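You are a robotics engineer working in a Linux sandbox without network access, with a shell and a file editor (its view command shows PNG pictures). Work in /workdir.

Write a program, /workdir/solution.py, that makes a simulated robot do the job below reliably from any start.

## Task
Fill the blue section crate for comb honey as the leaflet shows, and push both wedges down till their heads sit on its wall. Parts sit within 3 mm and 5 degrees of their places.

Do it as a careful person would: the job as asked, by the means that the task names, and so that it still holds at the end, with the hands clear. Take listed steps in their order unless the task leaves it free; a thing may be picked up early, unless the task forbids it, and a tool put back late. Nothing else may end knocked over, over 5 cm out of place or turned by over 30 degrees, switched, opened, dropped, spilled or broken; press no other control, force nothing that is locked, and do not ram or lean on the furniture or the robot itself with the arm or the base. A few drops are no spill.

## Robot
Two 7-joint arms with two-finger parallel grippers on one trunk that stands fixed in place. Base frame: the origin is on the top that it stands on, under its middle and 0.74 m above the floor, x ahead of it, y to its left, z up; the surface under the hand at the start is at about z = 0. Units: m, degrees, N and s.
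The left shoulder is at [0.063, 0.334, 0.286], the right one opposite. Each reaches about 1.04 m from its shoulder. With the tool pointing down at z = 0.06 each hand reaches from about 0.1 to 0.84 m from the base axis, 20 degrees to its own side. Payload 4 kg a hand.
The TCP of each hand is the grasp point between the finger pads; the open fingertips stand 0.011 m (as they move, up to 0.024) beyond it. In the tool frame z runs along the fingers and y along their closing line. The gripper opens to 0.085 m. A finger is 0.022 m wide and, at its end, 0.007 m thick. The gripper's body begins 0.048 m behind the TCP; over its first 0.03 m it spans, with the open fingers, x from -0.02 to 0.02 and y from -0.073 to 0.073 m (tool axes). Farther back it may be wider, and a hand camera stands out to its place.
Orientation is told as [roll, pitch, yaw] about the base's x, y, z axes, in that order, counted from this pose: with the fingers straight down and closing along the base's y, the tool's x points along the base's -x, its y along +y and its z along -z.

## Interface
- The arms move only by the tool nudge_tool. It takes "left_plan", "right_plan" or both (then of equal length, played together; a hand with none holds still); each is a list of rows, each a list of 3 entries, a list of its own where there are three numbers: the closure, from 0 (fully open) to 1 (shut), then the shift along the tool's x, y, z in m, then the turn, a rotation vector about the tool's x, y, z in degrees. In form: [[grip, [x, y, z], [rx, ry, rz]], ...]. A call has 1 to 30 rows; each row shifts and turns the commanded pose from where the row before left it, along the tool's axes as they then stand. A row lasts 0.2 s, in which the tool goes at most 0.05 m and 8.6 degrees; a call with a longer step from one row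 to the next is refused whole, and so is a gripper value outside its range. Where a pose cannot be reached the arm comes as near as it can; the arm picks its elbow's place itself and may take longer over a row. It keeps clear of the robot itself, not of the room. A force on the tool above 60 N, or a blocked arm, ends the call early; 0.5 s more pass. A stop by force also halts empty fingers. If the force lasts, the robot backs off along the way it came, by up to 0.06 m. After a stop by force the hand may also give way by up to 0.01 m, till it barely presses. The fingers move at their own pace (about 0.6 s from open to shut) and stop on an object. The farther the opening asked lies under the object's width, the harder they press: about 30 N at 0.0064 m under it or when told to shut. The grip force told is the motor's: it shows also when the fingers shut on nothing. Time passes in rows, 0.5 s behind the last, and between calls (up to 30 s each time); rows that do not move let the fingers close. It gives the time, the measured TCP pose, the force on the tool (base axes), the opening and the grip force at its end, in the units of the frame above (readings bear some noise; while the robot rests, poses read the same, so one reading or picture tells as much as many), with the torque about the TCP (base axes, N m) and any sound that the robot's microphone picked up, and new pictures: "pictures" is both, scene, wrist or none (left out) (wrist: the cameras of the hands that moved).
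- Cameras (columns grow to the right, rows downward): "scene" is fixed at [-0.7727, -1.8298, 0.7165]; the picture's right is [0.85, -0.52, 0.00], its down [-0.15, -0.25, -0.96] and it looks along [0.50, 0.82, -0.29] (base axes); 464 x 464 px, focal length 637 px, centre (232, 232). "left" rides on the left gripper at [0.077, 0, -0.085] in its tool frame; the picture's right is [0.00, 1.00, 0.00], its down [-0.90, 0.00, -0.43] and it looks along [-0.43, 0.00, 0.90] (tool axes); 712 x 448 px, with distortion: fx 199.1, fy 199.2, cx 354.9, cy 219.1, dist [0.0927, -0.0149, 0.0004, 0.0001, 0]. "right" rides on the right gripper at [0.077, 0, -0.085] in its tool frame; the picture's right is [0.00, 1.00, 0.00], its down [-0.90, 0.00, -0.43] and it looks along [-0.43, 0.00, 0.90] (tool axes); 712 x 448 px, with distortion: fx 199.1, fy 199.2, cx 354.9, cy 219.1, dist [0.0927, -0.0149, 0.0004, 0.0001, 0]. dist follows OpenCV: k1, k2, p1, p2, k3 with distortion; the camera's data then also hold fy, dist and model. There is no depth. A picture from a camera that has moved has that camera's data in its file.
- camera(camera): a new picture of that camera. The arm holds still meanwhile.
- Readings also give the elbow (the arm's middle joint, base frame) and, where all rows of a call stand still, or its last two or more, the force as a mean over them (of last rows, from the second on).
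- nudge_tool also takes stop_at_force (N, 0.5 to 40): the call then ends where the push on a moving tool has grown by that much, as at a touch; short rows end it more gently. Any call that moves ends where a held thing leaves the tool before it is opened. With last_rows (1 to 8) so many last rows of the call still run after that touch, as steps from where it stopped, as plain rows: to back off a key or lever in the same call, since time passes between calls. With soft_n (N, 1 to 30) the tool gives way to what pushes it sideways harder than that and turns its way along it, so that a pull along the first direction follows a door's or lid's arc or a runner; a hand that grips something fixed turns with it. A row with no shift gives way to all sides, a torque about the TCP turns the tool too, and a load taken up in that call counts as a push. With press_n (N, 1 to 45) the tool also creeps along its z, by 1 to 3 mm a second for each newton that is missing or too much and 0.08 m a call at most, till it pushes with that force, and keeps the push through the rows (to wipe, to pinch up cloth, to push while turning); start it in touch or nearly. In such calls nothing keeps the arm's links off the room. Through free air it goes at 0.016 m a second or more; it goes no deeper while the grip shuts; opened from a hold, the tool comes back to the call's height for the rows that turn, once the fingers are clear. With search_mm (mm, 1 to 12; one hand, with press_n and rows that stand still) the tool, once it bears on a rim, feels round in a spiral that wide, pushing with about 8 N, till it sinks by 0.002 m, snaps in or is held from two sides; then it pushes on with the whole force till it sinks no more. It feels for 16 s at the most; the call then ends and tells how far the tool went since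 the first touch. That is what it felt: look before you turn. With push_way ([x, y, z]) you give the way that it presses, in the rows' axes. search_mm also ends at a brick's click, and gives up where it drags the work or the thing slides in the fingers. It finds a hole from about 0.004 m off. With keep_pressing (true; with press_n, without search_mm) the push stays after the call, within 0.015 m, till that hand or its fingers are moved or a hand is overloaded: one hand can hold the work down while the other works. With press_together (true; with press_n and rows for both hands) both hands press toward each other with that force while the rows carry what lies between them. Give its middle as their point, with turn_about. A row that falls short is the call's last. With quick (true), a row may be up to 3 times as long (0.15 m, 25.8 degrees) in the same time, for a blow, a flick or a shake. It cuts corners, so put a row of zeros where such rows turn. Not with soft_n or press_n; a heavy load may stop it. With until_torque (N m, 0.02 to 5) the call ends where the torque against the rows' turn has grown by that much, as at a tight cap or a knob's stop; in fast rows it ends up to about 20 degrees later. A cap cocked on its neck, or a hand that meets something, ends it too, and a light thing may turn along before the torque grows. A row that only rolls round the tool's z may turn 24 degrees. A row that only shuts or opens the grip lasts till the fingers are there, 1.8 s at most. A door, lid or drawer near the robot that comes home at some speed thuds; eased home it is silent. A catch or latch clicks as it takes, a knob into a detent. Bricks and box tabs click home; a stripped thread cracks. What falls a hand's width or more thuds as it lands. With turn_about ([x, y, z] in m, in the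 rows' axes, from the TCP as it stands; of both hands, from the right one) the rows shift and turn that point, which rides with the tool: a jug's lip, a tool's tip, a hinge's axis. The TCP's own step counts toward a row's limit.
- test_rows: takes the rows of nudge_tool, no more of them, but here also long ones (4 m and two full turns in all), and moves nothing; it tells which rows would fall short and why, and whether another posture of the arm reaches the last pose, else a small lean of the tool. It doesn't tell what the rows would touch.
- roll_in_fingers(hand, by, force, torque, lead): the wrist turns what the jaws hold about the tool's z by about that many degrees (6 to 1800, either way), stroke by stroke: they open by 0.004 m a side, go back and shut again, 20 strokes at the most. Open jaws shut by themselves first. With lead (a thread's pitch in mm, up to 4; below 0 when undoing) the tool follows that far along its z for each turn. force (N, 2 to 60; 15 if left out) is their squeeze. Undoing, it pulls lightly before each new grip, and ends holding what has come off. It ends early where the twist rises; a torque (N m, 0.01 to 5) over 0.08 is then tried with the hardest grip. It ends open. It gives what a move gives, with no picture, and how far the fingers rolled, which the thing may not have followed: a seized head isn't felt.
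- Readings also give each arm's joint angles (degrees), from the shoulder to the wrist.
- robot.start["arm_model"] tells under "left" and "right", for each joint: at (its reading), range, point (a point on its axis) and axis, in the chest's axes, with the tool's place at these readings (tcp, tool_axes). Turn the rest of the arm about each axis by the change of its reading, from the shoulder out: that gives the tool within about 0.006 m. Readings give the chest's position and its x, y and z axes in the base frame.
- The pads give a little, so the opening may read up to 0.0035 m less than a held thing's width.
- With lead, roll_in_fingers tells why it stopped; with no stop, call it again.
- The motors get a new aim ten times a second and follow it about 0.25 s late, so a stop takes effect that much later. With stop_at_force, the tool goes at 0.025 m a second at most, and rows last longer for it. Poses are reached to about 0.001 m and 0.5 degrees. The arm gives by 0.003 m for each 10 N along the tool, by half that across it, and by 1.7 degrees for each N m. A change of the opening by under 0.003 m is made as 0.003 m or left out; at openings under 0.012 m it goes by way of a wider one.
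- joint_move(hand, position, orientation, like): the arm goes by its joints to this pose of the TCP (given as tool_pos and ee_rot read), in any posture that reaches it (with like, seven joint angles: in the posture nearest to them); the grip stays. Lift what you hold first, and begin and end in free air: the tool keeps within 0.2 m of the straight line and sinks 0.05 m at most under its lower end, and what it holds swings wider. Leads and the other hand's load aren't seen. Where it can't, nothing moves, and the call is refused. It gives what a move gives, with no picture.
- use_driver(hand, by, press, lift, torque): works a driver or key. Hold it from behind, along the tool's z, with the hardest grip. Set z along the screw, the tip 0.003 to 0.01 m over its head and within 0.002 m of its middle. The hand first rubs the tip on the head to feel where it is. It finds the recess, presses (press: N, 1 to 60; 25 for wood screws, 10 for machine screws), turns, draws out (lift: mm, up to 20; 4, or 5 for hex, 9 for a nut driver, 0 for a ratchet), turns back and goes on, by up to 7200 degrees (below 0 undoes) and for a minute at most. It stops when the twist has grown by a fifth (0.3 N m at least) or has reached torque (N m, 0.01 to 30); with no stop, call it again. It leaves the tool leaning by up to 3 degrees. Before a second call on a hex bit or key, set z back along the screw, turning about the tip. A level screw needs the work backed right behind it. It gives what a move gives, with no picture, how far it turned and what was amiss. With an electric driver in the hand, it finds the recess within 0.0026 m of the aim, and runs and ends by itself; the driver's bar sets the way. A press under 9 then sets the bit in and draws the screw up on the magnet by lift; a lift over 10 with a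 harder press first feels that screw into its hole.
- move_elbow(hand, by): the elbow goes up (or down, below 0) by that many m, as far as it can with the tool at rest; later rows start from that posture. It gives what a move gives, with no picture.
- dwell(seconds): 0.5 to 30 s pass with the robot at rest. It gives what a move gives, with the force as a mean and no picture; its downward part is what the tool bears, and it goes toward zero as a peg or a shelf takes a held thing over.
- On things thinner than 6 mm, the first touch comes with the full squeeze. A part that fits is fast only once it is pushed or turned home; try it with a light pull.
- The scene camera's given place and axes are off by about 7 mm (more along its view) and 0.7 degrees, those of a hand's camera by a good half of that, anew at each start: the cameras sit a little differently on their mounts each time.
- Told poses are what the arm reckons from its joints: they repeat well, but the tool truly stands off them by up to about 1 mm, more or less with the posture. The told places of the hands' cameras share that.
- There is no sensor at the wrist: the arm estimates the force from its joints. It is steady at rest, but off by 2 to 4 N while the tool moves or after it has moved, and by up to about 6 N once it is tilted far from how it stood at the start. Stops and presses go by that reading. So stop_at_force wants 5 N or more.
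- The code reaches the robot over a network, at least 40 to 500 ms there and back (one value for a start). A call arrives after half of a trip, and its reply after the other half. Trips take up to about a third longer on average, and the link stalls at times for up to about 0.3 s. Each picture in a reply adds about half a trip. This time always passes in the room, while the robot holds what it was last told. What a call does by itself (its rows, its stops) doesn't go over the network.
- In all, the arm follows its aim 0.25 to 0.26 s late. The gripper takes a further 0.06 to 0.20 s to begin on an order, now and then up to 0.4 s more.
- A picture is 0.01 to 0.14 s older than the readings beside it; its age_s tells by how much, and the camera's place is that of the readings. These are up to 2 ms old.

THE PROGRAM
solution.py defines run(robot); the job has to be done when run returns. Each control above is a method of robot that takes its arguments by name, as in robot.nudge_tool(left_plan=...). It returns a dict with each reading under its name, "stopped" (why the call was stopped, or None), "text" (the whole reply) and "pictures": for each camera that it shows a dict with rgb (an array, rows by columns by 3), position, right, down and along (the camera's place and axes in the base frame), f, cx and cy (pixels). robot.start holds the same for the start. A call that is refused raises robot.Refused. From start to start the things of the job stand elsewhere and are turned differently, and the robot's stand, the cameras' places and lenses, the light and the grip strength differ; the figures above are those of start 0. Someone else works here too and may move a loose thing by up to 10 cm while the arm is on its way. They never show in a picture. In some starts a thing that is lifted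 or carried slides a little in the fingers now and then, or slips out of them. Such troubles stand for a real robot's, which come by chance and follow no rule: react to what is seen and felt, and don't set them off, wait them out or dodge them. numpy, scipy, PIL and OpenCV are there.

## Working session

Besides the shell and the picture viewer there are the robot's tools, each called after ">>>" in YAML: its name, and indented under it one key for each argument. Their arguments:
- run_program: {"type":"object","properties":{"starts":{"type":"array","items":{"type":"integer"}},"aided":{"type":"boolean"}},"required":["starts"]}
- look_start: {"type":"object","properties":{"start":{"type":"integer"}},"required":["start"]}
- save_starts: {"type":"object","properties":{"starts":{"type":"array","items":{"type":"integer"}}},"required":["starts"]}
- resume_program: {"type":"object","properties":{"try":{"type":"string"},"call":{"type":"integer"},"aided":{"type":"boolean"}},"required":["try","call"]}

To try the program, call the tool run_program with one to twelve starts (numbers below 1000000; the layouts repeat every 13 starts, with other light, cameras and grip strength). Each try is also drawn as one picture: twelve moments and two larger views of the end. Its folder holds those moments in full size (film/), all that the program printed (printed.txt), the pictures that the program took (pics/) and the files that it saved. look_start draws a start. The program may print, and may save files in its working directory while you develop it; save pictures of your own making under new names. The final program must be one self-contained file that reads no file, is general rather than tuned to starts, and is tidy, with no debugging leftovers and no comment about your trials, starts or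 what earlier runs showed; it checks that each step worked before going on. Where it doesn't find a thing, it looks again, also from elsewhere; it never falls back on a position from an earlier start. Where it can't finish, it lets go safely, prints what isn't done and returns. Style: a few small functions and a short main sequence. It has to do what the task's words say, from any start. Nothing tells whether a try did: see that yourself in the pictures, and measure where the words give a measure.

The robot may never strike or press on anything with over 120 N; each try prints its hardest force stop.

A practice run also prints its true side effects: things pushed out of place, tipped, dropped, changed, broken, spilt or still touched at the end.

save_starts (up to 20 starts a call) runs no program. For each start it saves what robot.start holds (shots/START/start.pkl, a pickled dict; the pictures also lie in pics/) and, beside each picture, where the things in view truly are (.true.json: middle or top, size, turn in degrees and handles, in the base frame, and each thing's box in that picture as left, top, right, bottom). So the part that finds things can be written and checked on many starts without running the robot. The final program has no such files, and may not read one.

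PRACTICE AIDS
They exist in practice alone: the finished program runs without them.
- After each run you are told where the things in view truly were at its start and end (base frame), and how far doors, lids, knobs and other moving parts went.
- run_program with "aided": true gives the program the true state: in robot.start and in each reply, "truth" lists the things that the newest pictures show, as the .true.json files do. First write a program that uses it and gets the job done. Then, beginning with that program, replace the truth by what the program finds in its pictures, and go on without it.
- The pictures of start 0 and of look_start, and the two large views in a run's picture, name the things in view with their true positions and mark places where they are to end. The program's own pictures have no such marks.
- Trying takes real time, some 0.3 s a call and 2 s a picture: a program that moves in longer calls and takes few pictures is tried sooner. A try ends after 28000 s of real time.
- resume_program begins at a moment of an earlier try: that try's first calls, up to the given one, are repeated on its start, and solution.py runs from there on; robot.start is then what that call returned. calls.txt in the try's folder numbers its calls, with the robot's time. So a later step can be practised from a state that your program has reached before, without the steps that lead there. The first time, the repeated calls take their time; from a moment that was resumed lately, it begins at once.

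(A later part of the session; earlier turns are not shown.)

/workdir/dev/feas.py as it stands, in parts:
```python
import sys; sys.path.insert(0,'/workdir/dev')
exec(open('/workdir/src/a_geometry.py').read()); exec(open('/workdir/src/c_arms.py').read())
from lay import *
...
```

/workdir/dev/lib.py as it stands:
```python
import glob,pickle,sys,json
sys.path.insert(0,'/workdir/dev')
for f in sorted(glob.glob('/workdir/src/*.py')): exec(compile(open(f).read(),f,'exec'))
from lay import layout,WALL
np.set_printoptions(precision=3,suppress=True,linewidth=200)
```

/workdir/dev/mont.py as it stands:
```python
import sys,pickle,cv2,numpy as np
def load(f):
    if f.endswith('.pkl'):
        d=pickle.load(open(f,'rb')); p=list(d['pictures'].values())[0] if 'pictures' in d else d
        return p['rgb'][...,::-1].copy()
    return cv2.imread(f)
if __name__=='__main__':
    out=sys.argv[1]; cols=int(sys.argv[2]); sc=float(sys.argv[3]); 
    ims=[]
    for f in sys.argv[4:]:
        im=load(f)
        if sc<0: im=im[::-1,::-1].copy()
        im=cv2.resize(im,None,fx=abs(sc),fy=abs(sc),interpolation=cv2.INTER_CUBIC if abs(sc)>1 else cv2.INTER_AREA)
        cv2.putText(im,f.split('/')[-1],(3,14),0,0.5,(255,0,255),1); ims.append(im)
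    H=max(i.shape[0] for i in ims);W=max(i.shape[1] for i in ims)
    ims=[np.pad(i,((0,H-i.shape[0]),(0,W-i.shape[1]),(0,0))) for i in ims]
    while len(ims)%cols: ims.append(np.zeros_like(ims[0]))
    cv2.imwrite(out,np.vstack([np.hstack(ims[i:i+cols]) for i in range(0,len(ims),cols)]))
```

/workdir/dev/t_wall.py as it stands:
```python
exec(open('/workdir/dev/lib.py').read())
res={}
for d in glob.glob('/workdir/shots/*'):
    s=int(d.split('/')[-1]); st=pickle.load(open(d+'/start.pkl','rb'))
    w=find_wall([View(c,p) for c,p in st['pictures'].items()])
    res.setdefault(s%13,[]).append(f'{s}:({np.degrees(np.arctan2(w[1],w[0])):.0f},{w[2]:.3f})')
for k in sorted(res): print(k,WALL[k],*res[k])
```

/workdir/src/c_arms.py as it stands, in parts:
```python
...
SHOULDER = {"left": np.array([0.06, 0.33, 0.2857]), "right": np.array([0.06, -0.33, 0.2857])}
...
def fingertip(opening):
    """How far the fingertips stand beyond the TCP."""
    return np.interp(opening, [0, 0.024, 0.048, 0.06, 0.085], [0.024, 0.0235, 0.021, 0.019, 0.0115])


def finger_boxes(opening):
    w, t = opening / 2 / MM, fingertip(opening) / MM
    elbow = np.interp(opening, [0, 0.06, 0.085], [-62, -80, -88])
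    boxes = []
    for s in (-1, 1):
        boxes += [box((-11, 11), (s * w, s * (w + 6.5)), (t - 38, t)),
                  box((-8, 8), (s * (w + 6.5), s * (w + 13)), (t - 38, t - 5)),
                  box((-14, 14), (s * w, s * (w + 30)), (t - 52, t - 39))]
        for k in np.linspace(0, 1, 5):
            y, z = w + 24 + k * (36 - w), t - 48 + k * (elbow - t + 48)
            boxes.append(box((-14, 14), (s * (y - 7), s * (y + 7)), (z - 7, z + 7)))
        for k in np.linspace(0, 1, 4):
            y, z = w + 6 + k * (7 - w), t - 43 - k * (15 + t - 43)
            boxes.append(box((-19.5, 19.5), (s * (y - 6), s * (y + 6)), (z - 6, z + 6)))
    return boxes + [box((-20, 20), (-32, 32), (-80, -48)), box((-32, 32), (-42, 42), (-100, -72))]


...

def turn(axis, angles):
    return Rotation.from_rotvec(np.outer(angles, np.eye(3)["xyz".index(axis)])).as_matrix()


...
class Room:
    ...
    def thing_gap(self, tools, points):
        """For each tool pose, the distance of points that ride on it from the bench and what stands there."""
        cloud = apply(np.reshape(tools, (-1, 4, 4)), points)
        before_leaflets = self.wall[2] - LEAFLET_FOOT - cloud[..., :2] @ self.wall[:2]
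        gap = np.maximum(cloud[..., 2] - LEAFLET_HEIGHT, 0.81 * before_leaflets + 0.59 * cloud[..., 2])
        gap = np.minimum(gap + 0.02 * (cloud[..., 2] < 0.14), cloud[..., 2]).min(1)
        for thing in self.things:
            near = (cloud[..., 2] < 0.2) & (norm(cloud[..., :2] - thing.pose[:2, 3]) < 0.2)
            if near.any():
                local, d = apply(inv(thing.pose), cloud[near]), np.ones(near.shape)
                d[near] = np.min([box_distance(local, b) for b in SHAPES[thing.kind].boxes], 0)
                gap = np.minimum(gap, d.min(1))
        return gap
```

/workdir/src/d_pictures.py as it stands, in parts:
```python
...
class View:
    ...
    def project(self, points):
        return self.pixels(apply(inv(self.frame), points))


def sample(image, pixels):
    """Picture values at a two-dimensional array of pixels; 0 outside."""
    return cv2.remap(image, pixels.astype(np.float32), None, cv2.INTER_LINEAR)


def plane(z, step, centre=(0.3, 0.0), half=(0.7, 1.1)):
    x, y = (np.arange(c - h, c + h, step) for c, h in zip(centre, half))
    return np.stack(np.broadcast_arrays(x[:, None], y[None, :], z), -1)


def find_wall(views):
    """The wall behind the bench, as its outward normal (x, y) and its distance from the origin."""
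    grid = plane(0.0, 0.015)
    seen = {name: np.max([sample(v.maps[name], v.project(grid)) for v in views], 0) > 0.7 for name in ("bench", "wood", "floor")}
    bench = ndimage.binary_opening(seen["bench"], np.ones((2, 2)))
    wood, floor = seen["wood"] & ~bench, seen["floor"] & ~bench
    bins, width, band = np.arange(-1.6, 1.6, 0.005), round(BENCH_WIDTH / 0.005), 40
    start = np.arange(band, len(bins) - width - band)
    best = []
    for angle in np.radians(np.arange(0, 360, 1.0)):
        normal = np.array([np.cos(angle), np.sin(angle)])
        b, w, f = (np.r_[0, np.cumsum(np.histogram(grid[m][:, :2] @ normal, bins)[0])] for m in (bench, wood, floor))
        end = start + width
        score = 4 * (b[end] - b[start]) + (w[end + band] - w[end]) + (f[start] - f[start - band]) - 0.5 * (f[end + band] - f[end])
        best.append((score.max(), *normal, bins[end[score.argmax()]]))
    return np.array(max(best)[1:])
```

View /tmp/m.png

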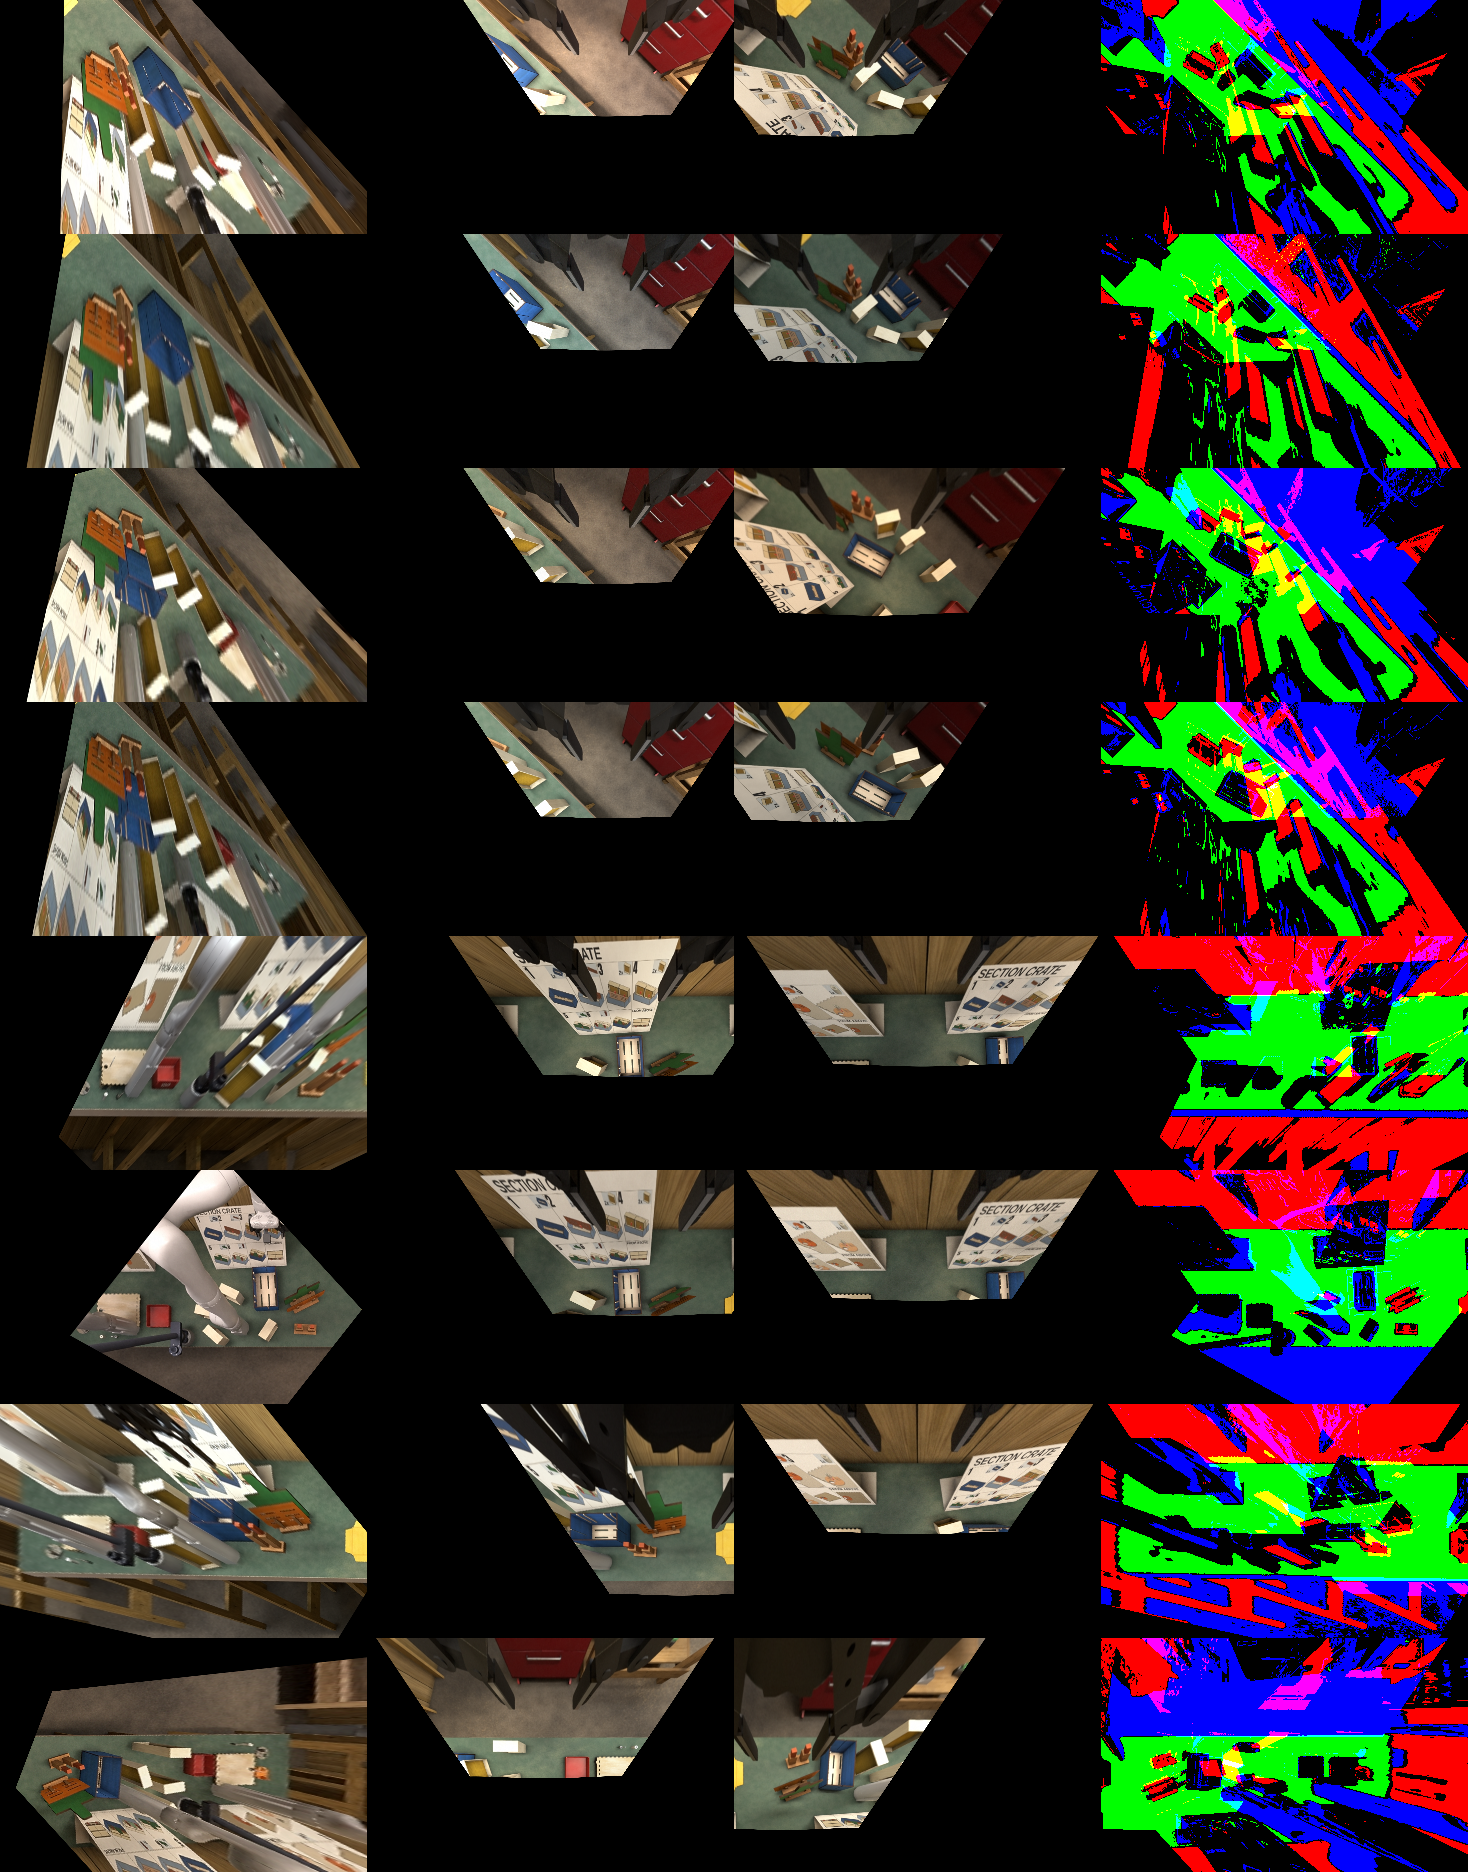

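```bash
cd /workdir && python - <<'E'
s=open('src/d_pictures.py').read()
i=s.index('def find_wall')
s=s[:i]+'''def find_wall(views):
    """The wall behind the bench, as its outward normal (x, y) and its distance from the origin."""
    grid = plane(0.0, 0.012)
    seen = {name: np.max([sample(v.maps[name], v.project(grid)) for v in views], 0) > 0.7 for name in ("bench", "wood", "floor")}
    bench = ndimage.binary_opening(seen["bench"], np.ones((2, 2)))
    cells = [grid[mask][:, :2] for mask in (bench, seen["wood"] & ~bench, seen["floor"] & ~bench)]
    in_room = np.array([v.frame[:2, 3] for v in views] + [s[:2] for s in SHOULDER.values()])
    bins, width, wide, narrow = np.arange(-1.6, 1.6, 0.005), round(BENCH_WIDTH / 0.005), 40, 6
    front = np.arange(wide, len(bins) - width - wide)
    back, best = front + width, []
    for angle in np.radians(np.arange(0, 360, 1.0)):
        normal = np.array([np.cos(angle), np.sin(angle)])
        b, w, f = (np.r_[0, np.cumsum(np.histogram(c @ normal, bins)[0])] for c in cells)
        edge = b - w - f
        sharp = sum(s * (edge[i + narrow] - 2 * edge[i] + edge[i - narrow]) for s, i in ((1, front), (-1, back)))
        sides = w[back + wide] - w[back] + f[front] - f[front - wide] - f[back + wide] + f[back]
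        score = (2 * (b[back] - b[front]) + 4 * sharp + sides) * (bins[back] > (in_room @ normal).max() + 0.05)
        best.append((score.max(), *normal, bins[back[score.argmax()]]))
    return np.array(max(best)[1:])
'''
open('src/d_pictures.py','w').write(s)
E
time python dev/t_wall.py
```

```text
0 (0, 0.64) 26:(1,0.620) 13:(0,0.655) 0:(-2,0.670)
1 (0, 0.59) 27:(0,0.600) 14:(0,0.600) 1:(0,0.595)
2 (180, 0.25) 2:(180,0.245) 15:(180,0.240) 28:(180,0.245)
3 (180, 0.25) 3:(180,0.240) 29:(179,0.245) 16:(180,0.245)
4 (180, 0.25) 17:(180,0.200) 30:(180,0.245) 4:(-179,0.250)
5 (135, 0.33) 5:(135,0.290) 31:(134,0.295) 44:(134,0.300) 18:(135,0.290)
6 (0, 0.64) 6:(0,0.655) 19:(0,0.640) 32:(0,0.655)
7 (135, 0.33) 33:(135,0.300) 46:(135,0.290) 20:(135,0.275)
8 (180, 0.3) 8:(180,0.300) 21:(180,0.290) 34:(-179,0.295)
9 (180, 0.25) 35:(180,0.245) 9:(180,0.245) 22:(180,0.245)
10 (180, 0.3) 23:(180,0.300) 36:(180,0.300) 10:(180,0.290)
11 (180, 0.25) 11:(180,0.225) 24:(180,0.240) 37:(180,0.230)
12 (0, 0.64) 25:(-1,0.655) 12:(0,0.640) 38:(0,0.655)
real	0m4.944s
user	0m4.485s
sys	0m0.468s
```

```bash
cd /workdir && df -h . | tail -1 && python - <<'E'
import sys; sys.path.insert(0,'dev')
import cv2,numpy as np
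from mont import load
fs=['runs/005_start5/w%d.pkl'%i for i in range(6)]+['runs/006_start5/w%d.pkl'%i for i in range(3)]+['runs/006_start5/x%d.pkl'%i for i in range(7)]+['runs/006_start5/%s.pkl'%n for n in 'g0 g1 g2 g3 h0 h1 h2 h3'.split()]
ims=[]
for f in fs:
    im=load(f)[::-1,::-1][30:400,176:536].copy(); cv2.putText(im,f[5:8]+f[-7:-4],(3,14),0,0.5,(255,0,255),1); ims.append(im)
cv2.imwrite('/tmp/m.png',np.vstack([np.hstack(ims[i:i+5]+[ims[0]*0]*(5-len(ims[i:i+5]))) for i in range(0,len(ims),5)]))
E
```

```text
/dev/vda        252G  1.7G   80G   3% /
```

View /tmp/m.png

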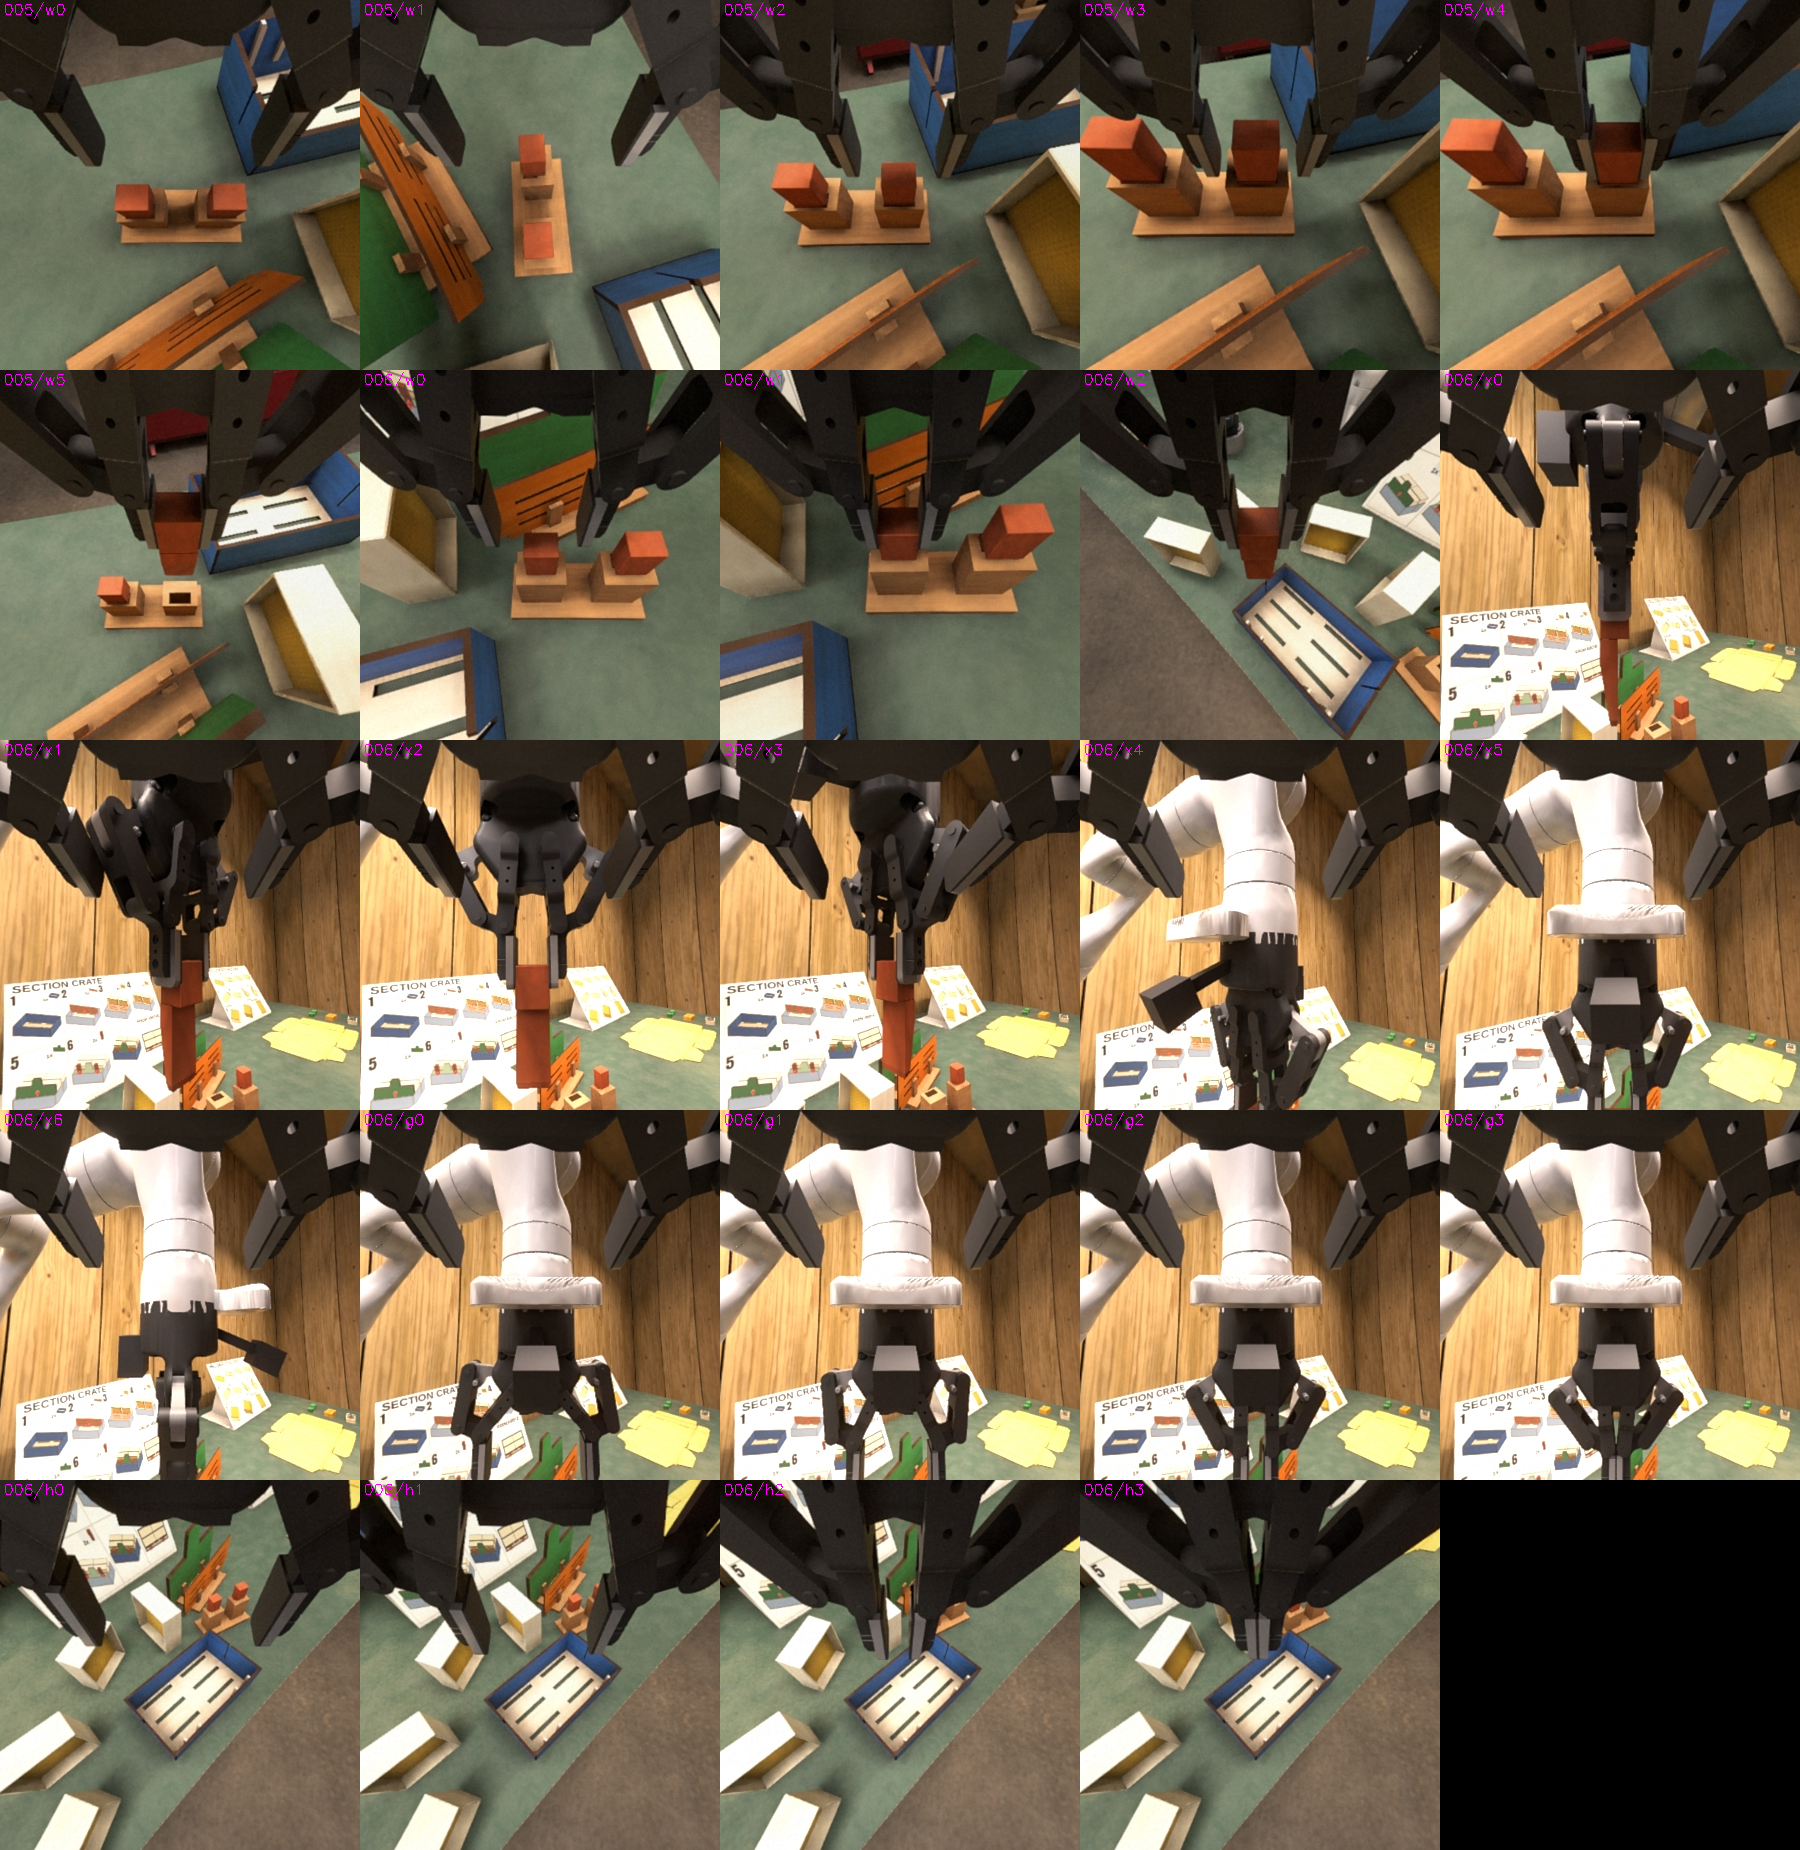

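```bash
cd /workdir && cat > src/a_geometry.py <<'E'
"""Fills the section crate as its leaflet shows: separator, back row, front row, follower, wedges."""
from dataclasses import dataclass, field
from functools import lru_cache
from itertools import permutations, product

import cv2
import numpy as np
from scipy import ndimage
from scipy.spatial.transform import Rotation

MM = 0.001
HANDS = ("left", "right")
DOWN = np.diag([-1.0, 1.0, -1.0, 1.0])
inv = np.linalg.inv


class Trouble(Exception):
    """A step did not work."""


# ---------------------------------------------------------------- geometry

def pose(x=0.0, y=0.0, z=0.0, roll=0.0, pitch=0.0, yaw=0.0):
    T = np.eye(4)
    T[:3, :3] = Rotation.from_euler("xyz", [roll, pitch, yaw], degrees=True).as_matrix()
    T[:3, 3] = x, y, z
    return T


def twist(v):
    """The pose made of a shift v[:3] and a rotation vector v[3:]."""
    T = np.eye(4)
    T[:3, :3] = cv2.Rodrigues(np.array(v[3:], float))[0]
    T[:3, 3] = v[:3]
    return T


def between(A, B):
    """Shift and rotation vector from pose A to pose B, in A's axes."""
    D = inv(A) @ B
    return np.r_[D[:3, 3], Rotation.from_matrix(D[:3, :3]).as_rotvec()]


def apart(A, B):
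    """Distance and angle in degrees between two poses."""
    v = between(A, B)
    return np.array([norm(v[:3]), np.degrees(norm(v[3:]))])


def apply(T, points):
    return points @ np.swapaxes(T[..., :3, :3], -1, -2) + T[..., None, :3, 3]


def raised(T, height):
    return pose(z=height) @ T


def norm(v):
    return np.linalg.norm(v, axis=-1)


def unit(v):
    return v / np.maximum(norm(v), 1e-12)[..., None]


def rod_distance(points, a, b, radius):
    along = b - a
    t = np.clip(((points - a) * along).sum(-1) / (along * along).sum(-1), 0, 1)
    return norm(points - a - t[..., None] * along) - radius


def block(x, y, z, top_x=None, top_y=None):
    """The corners of a box from three ranges in mm; its top may span other ranges than its foot."""
    levels = (z[0], x, y), (z[1], top_x or x, top_y or y)
    return np.array([[a, b, c] for c, xs, ys in levels for a in xs for b in ys]) * MM


def mirrored(blocks, axis):
    return blocks + [b * (1 - 2 * np.eye(3)[axis]) for b in blocks]


class Solid:
    """A union of blocks."""

    def __init__(self, blocks):
        self.corners = np.array(blocks)
        a, b, c = (self.corners[:, i] for i in ([0, 4, 0, 2, 0, 1], [1, 5, 1, 3, 2, 3], [2, 6, 4, 6, 4, 5]))
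        normals = unit(np.cross(b - a, c - a))
        self.normals = normals * np.sign((normals * (a - self.corners.mean(1, keepdims=True))).sum(-1))[..., None]
        self.offsets = (self.normals * a).sum(-1)
        self.low, self.high = self.corners.min((0, 1)), self.corners.max((0, 1))

    def distance(self, points):
        """Distance of points from the nearest block's outermost face; below 0 inside."""
        return (np.tensordot(points, self.normals, (-1, -1)) - self.offsets).max(-1).min(-1)

    def blocks_way(self, eye, points):
        """Whether the straight way from the eye to each point leads through the solid."""
        outside, rate = self.normals @ eye - self.offsets, np.tensordot(points - eye, self.normals, (-1, -1))
        cross = -outside / np.where(rate == 0, 1e-12, rate)
        return (np.where(rate < 0, cross, 0).max(-1).clip(0) < np.where(rate < 0, 1, cross).min(-1).clip(None, 1)).any(-1)

    @lru_cache
    def edges(self, step):
        """Points on the blocks' edges and the edges' directions."""
        points, directions = [], []
        for corners, i, bit in product(self.corners, range(8), (1, 2, 4)):
            if not i & bit:
                along = corners[i + bit] - corners[i]
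                count = int(norm(along) / step) + 1
                points += [corners[i] + k * along for k in (np.arange(count) + 0.5) / count]
                directions += [unit(along)] * count
        return np.array(points), np.array(directions)

    @lru_cache
    def creases(self, step):
        """The edge points at which the solid's surface bends, with their directions."""
        points, directions = self.edges(step)
        u, v = (np.eye(3)[(np.abs(directions).argmax(1) + k) % 3] * 0.3 * MM for k in (1, 2))
        filled = sum(self.distance(points + a * u + b * v) < 0 for a, b in product((-1, 1), repeat=2))
        return points[filled % 2 == 1], directions[filled % 2 == 1]

    @lru_cache
    def surface(self, step):
        """Points spread over the faces and corners."""
        points = []
        for c in self.corners:
            shares = [np.linspace(0, 1, int(norm(c[bit] - c[0]) / step) + 2) for bit in (4, 2, 1)]
            k = np.array([k for k in product(*shares) if 0 in k or 1 in k])
            points.append(np.einsum("ni,nj,nk->nijk", *np.stack([1 - k.T, k.T], -1)).reshape(-1, 8) @ c)
        points = np.vstack(points)
        return points[self.distance(points) > -0.1 * MM]
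E
cat > src/b_parts.py <<'E'

# ---------------------------------------------------------------- the parts
# Each has its origin in the middle of its foot, x along its length and z up.

BENCH_WIDTH, LEAFLET_FOOT, LEAFLET_HEIGHT = 0.70, 0.26, 0.27
SHAPES = {
    "crate": Solid(
        mirrored([block((-114, 114), (62.5, 66.5), (0, 75))], 1)
        + [block((-110, 110), y, (0, 5)) for y in ((-62.5, -37), (-29, 8), (16, 51), (59, 62.5))]
        + [block((-16, 16), (-62.5, 62.5), (0, 5))]
        + mirrored([block((110, 114), (-62.5, 10), (0, 75)), block((110, 114), (14, 62.5), (0, 75)),
                    block((110, 114), (10, 14), (0, 27)), block((97, 110), (-62.5, 62.5), (0, 5)),
                    block((47, 52), (-62.5, -57.5), (26, 75)), block((80, 85), (-62.5, -57.5), (26, 75))], 0)),
    "section": Solid(
        [block((-54, 54), (-24, 24), z) for z in ((0, 3), (105, 108))] + [block((-51, 51), (-0.5, 0.5), (3, 105))]
        + mirrored([block((51, 54), (-24, 24), (3, 105))], 0)),
    "separator": Solid([block((-108, 108), (-1.5, 1.5), (0, 11.5)), block((-118, 118), (-1.5, 1.5), (11.5, 74))]),
    "follower": Solid([block((-108, 108), (-5, 5), (0, 85)), block((-30, 30), (-5, 5), (85, 135), top_x=(-24, 24))]),
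    "wedge": Solid([block((-12, 12), (-2, 3), (0, 52), top_y=(-2, 10)), block((-12, 12), (-10, 10), (52, 82))]),
    "wedge rack": Solid([block((-65, 65), (-30, 30), (0, 10))] + mirrored([block((16, 54), (-7, 19), (10, 60))], 0)),
}


@dataclass(eq=False)
class Thing:
    kind: str
    pose: np.ndarray

    @property
    def shape(self):
        return SHAPES[self.kind]
E
python - <<'E'
s=open('/workdir/src/c_arms.py').read()
a=s.index('def finger_boxes'); b=s.index('def turn(')
s=s[:a]+'''@lru_cache
def fingers(opening):
    """Pads, knuckles, links and palm in the tool's axes."""
    w, t = opening / 2 / MM, fingertip(opening) / MM
    bend = np.interp(opening, [0, 0.06, 0.085], [-62, -80, -88])
    finger = [block((-11, 11), (w, w + 6.5), (t - 38, t)), block((-8, 8), (w + 6.5, w + 13), (t - 38, t - 5)),
              block((-14, 14), (w, w + 30), (t - 52, t - 39)),
              block((-14, 14), (50, 69), (bend - 7, t - 48), top_y=(w + 15, w + 31)),
              block((-19.5, 19.5), (6, 20), (-60, t - 38), top_y=(w, w + 13))]
    return Solid(mirrored(finger, 1) + [block((-20, 20), (-32, 32), (-80, -48)), block((-32, 32), (-42, 42), (-100, -72))])


WRIST = Solid([block((-34, 34), (-34, 34), (-190, -100)), block((62, 104), (-16, 16), (-114, -66)),
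               block((34, 86), (-46, 46), (-178, -150)), block((-62, -34), (-18, 18), (-122, -84))])


def hand_points(opening, step=0.02):
    return np.vstack([fingers(round(opening, 3)).surface(step), WRIST.surface(0.03)])


'''+s[b:]
a=s.index('        for thing in self.things:')
s=s[:a]+'''        for thing in self.things:
            local = apply(inv(thing.pose), cloud)
            near = (np.maximum(thing.shape.low - local, local - thing.shape.high) < 0.04).all(-1)
            distance = np.ones(near.shape)
            distance[near] = thing.shape.distance(local[near])
            gap = np.minimum(gap, distance.min(1))
        return gap
'''
open('/workdir/src/c_arms.py','w').write(s)
E
python - <<'E'
import pickle
st=pickle.load(open('/workdir/shots/0/start.pkl','rb'))
print({k:(v if k not in('pictures','arm_model','text') else '..') for k,v in st.items()})
print({k:v for k,v in st['pictures']['left'].items() if k!='rgb'})
E
```

```text
{'stopped': None, 'text': '..', 'time': 0.0, 'left_tool_pos': [0.4598, -0.004, 0.3686], 'left_ee_rot': [0.0, 0.0, 0.0], 'left_ft_force': [0.0, 0.0, 0.0], 'left_moment': [0.0, 0.0, 0.0], 'left_gripper_width': 0.0853, 'left_finger_force': 0.0, 'left_joint angles': [33.9, 30.2, -11.8, 55.4, 5.9, 94.9, 136.4], 'left_elbow': [0.2379, 0.217, 0.6502], 'right_tool_pos': [0.064, -0.8021, 0.2889], 'right_ee_rot': [0.1, 0.1, 0.1], 'right_ft_force': [0.0, 0.0, 0.0], 'right_moment': [0.0, 0.0, 0.0], 'right_gripper_width': 0.0853, 'right_finger_force': 0.1, 'right_joint angles': [-79.2, 23.5, 15.8, 80.6, -6.3, 76.8, -84.7], 'right_elbow': [0.086, -0.4969, 0.671], 'chest position': [0.0, 0.0001, 0.2859], 'chest axes': [[1.0, -0.0004, 0.0], [0.0004, 1.0, 0.0], [0.0, 0.0, 1.0]], 'pictures': '..', 'arm_model': '..'}
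{'position': array([ 0.3839, -0.0048,  0.4538]), 'right': array([-1.6e-03,  1.0e+00, -1.0e-04]), 'down': array([0.902 , 0.0016, 0.4318]), 'along': array([ 4.318e-01,  6.000e-04, -9.020e-01]), 'f': 199.1, 'cx': 354.9, 'cy': 219.1, 'fy': 199.2, 'dist': array([ 0.0927, -0.0149,  0.0004,  0.0001,  0.    ]), 'model': 'radial', 'age_s': 0.025}
```

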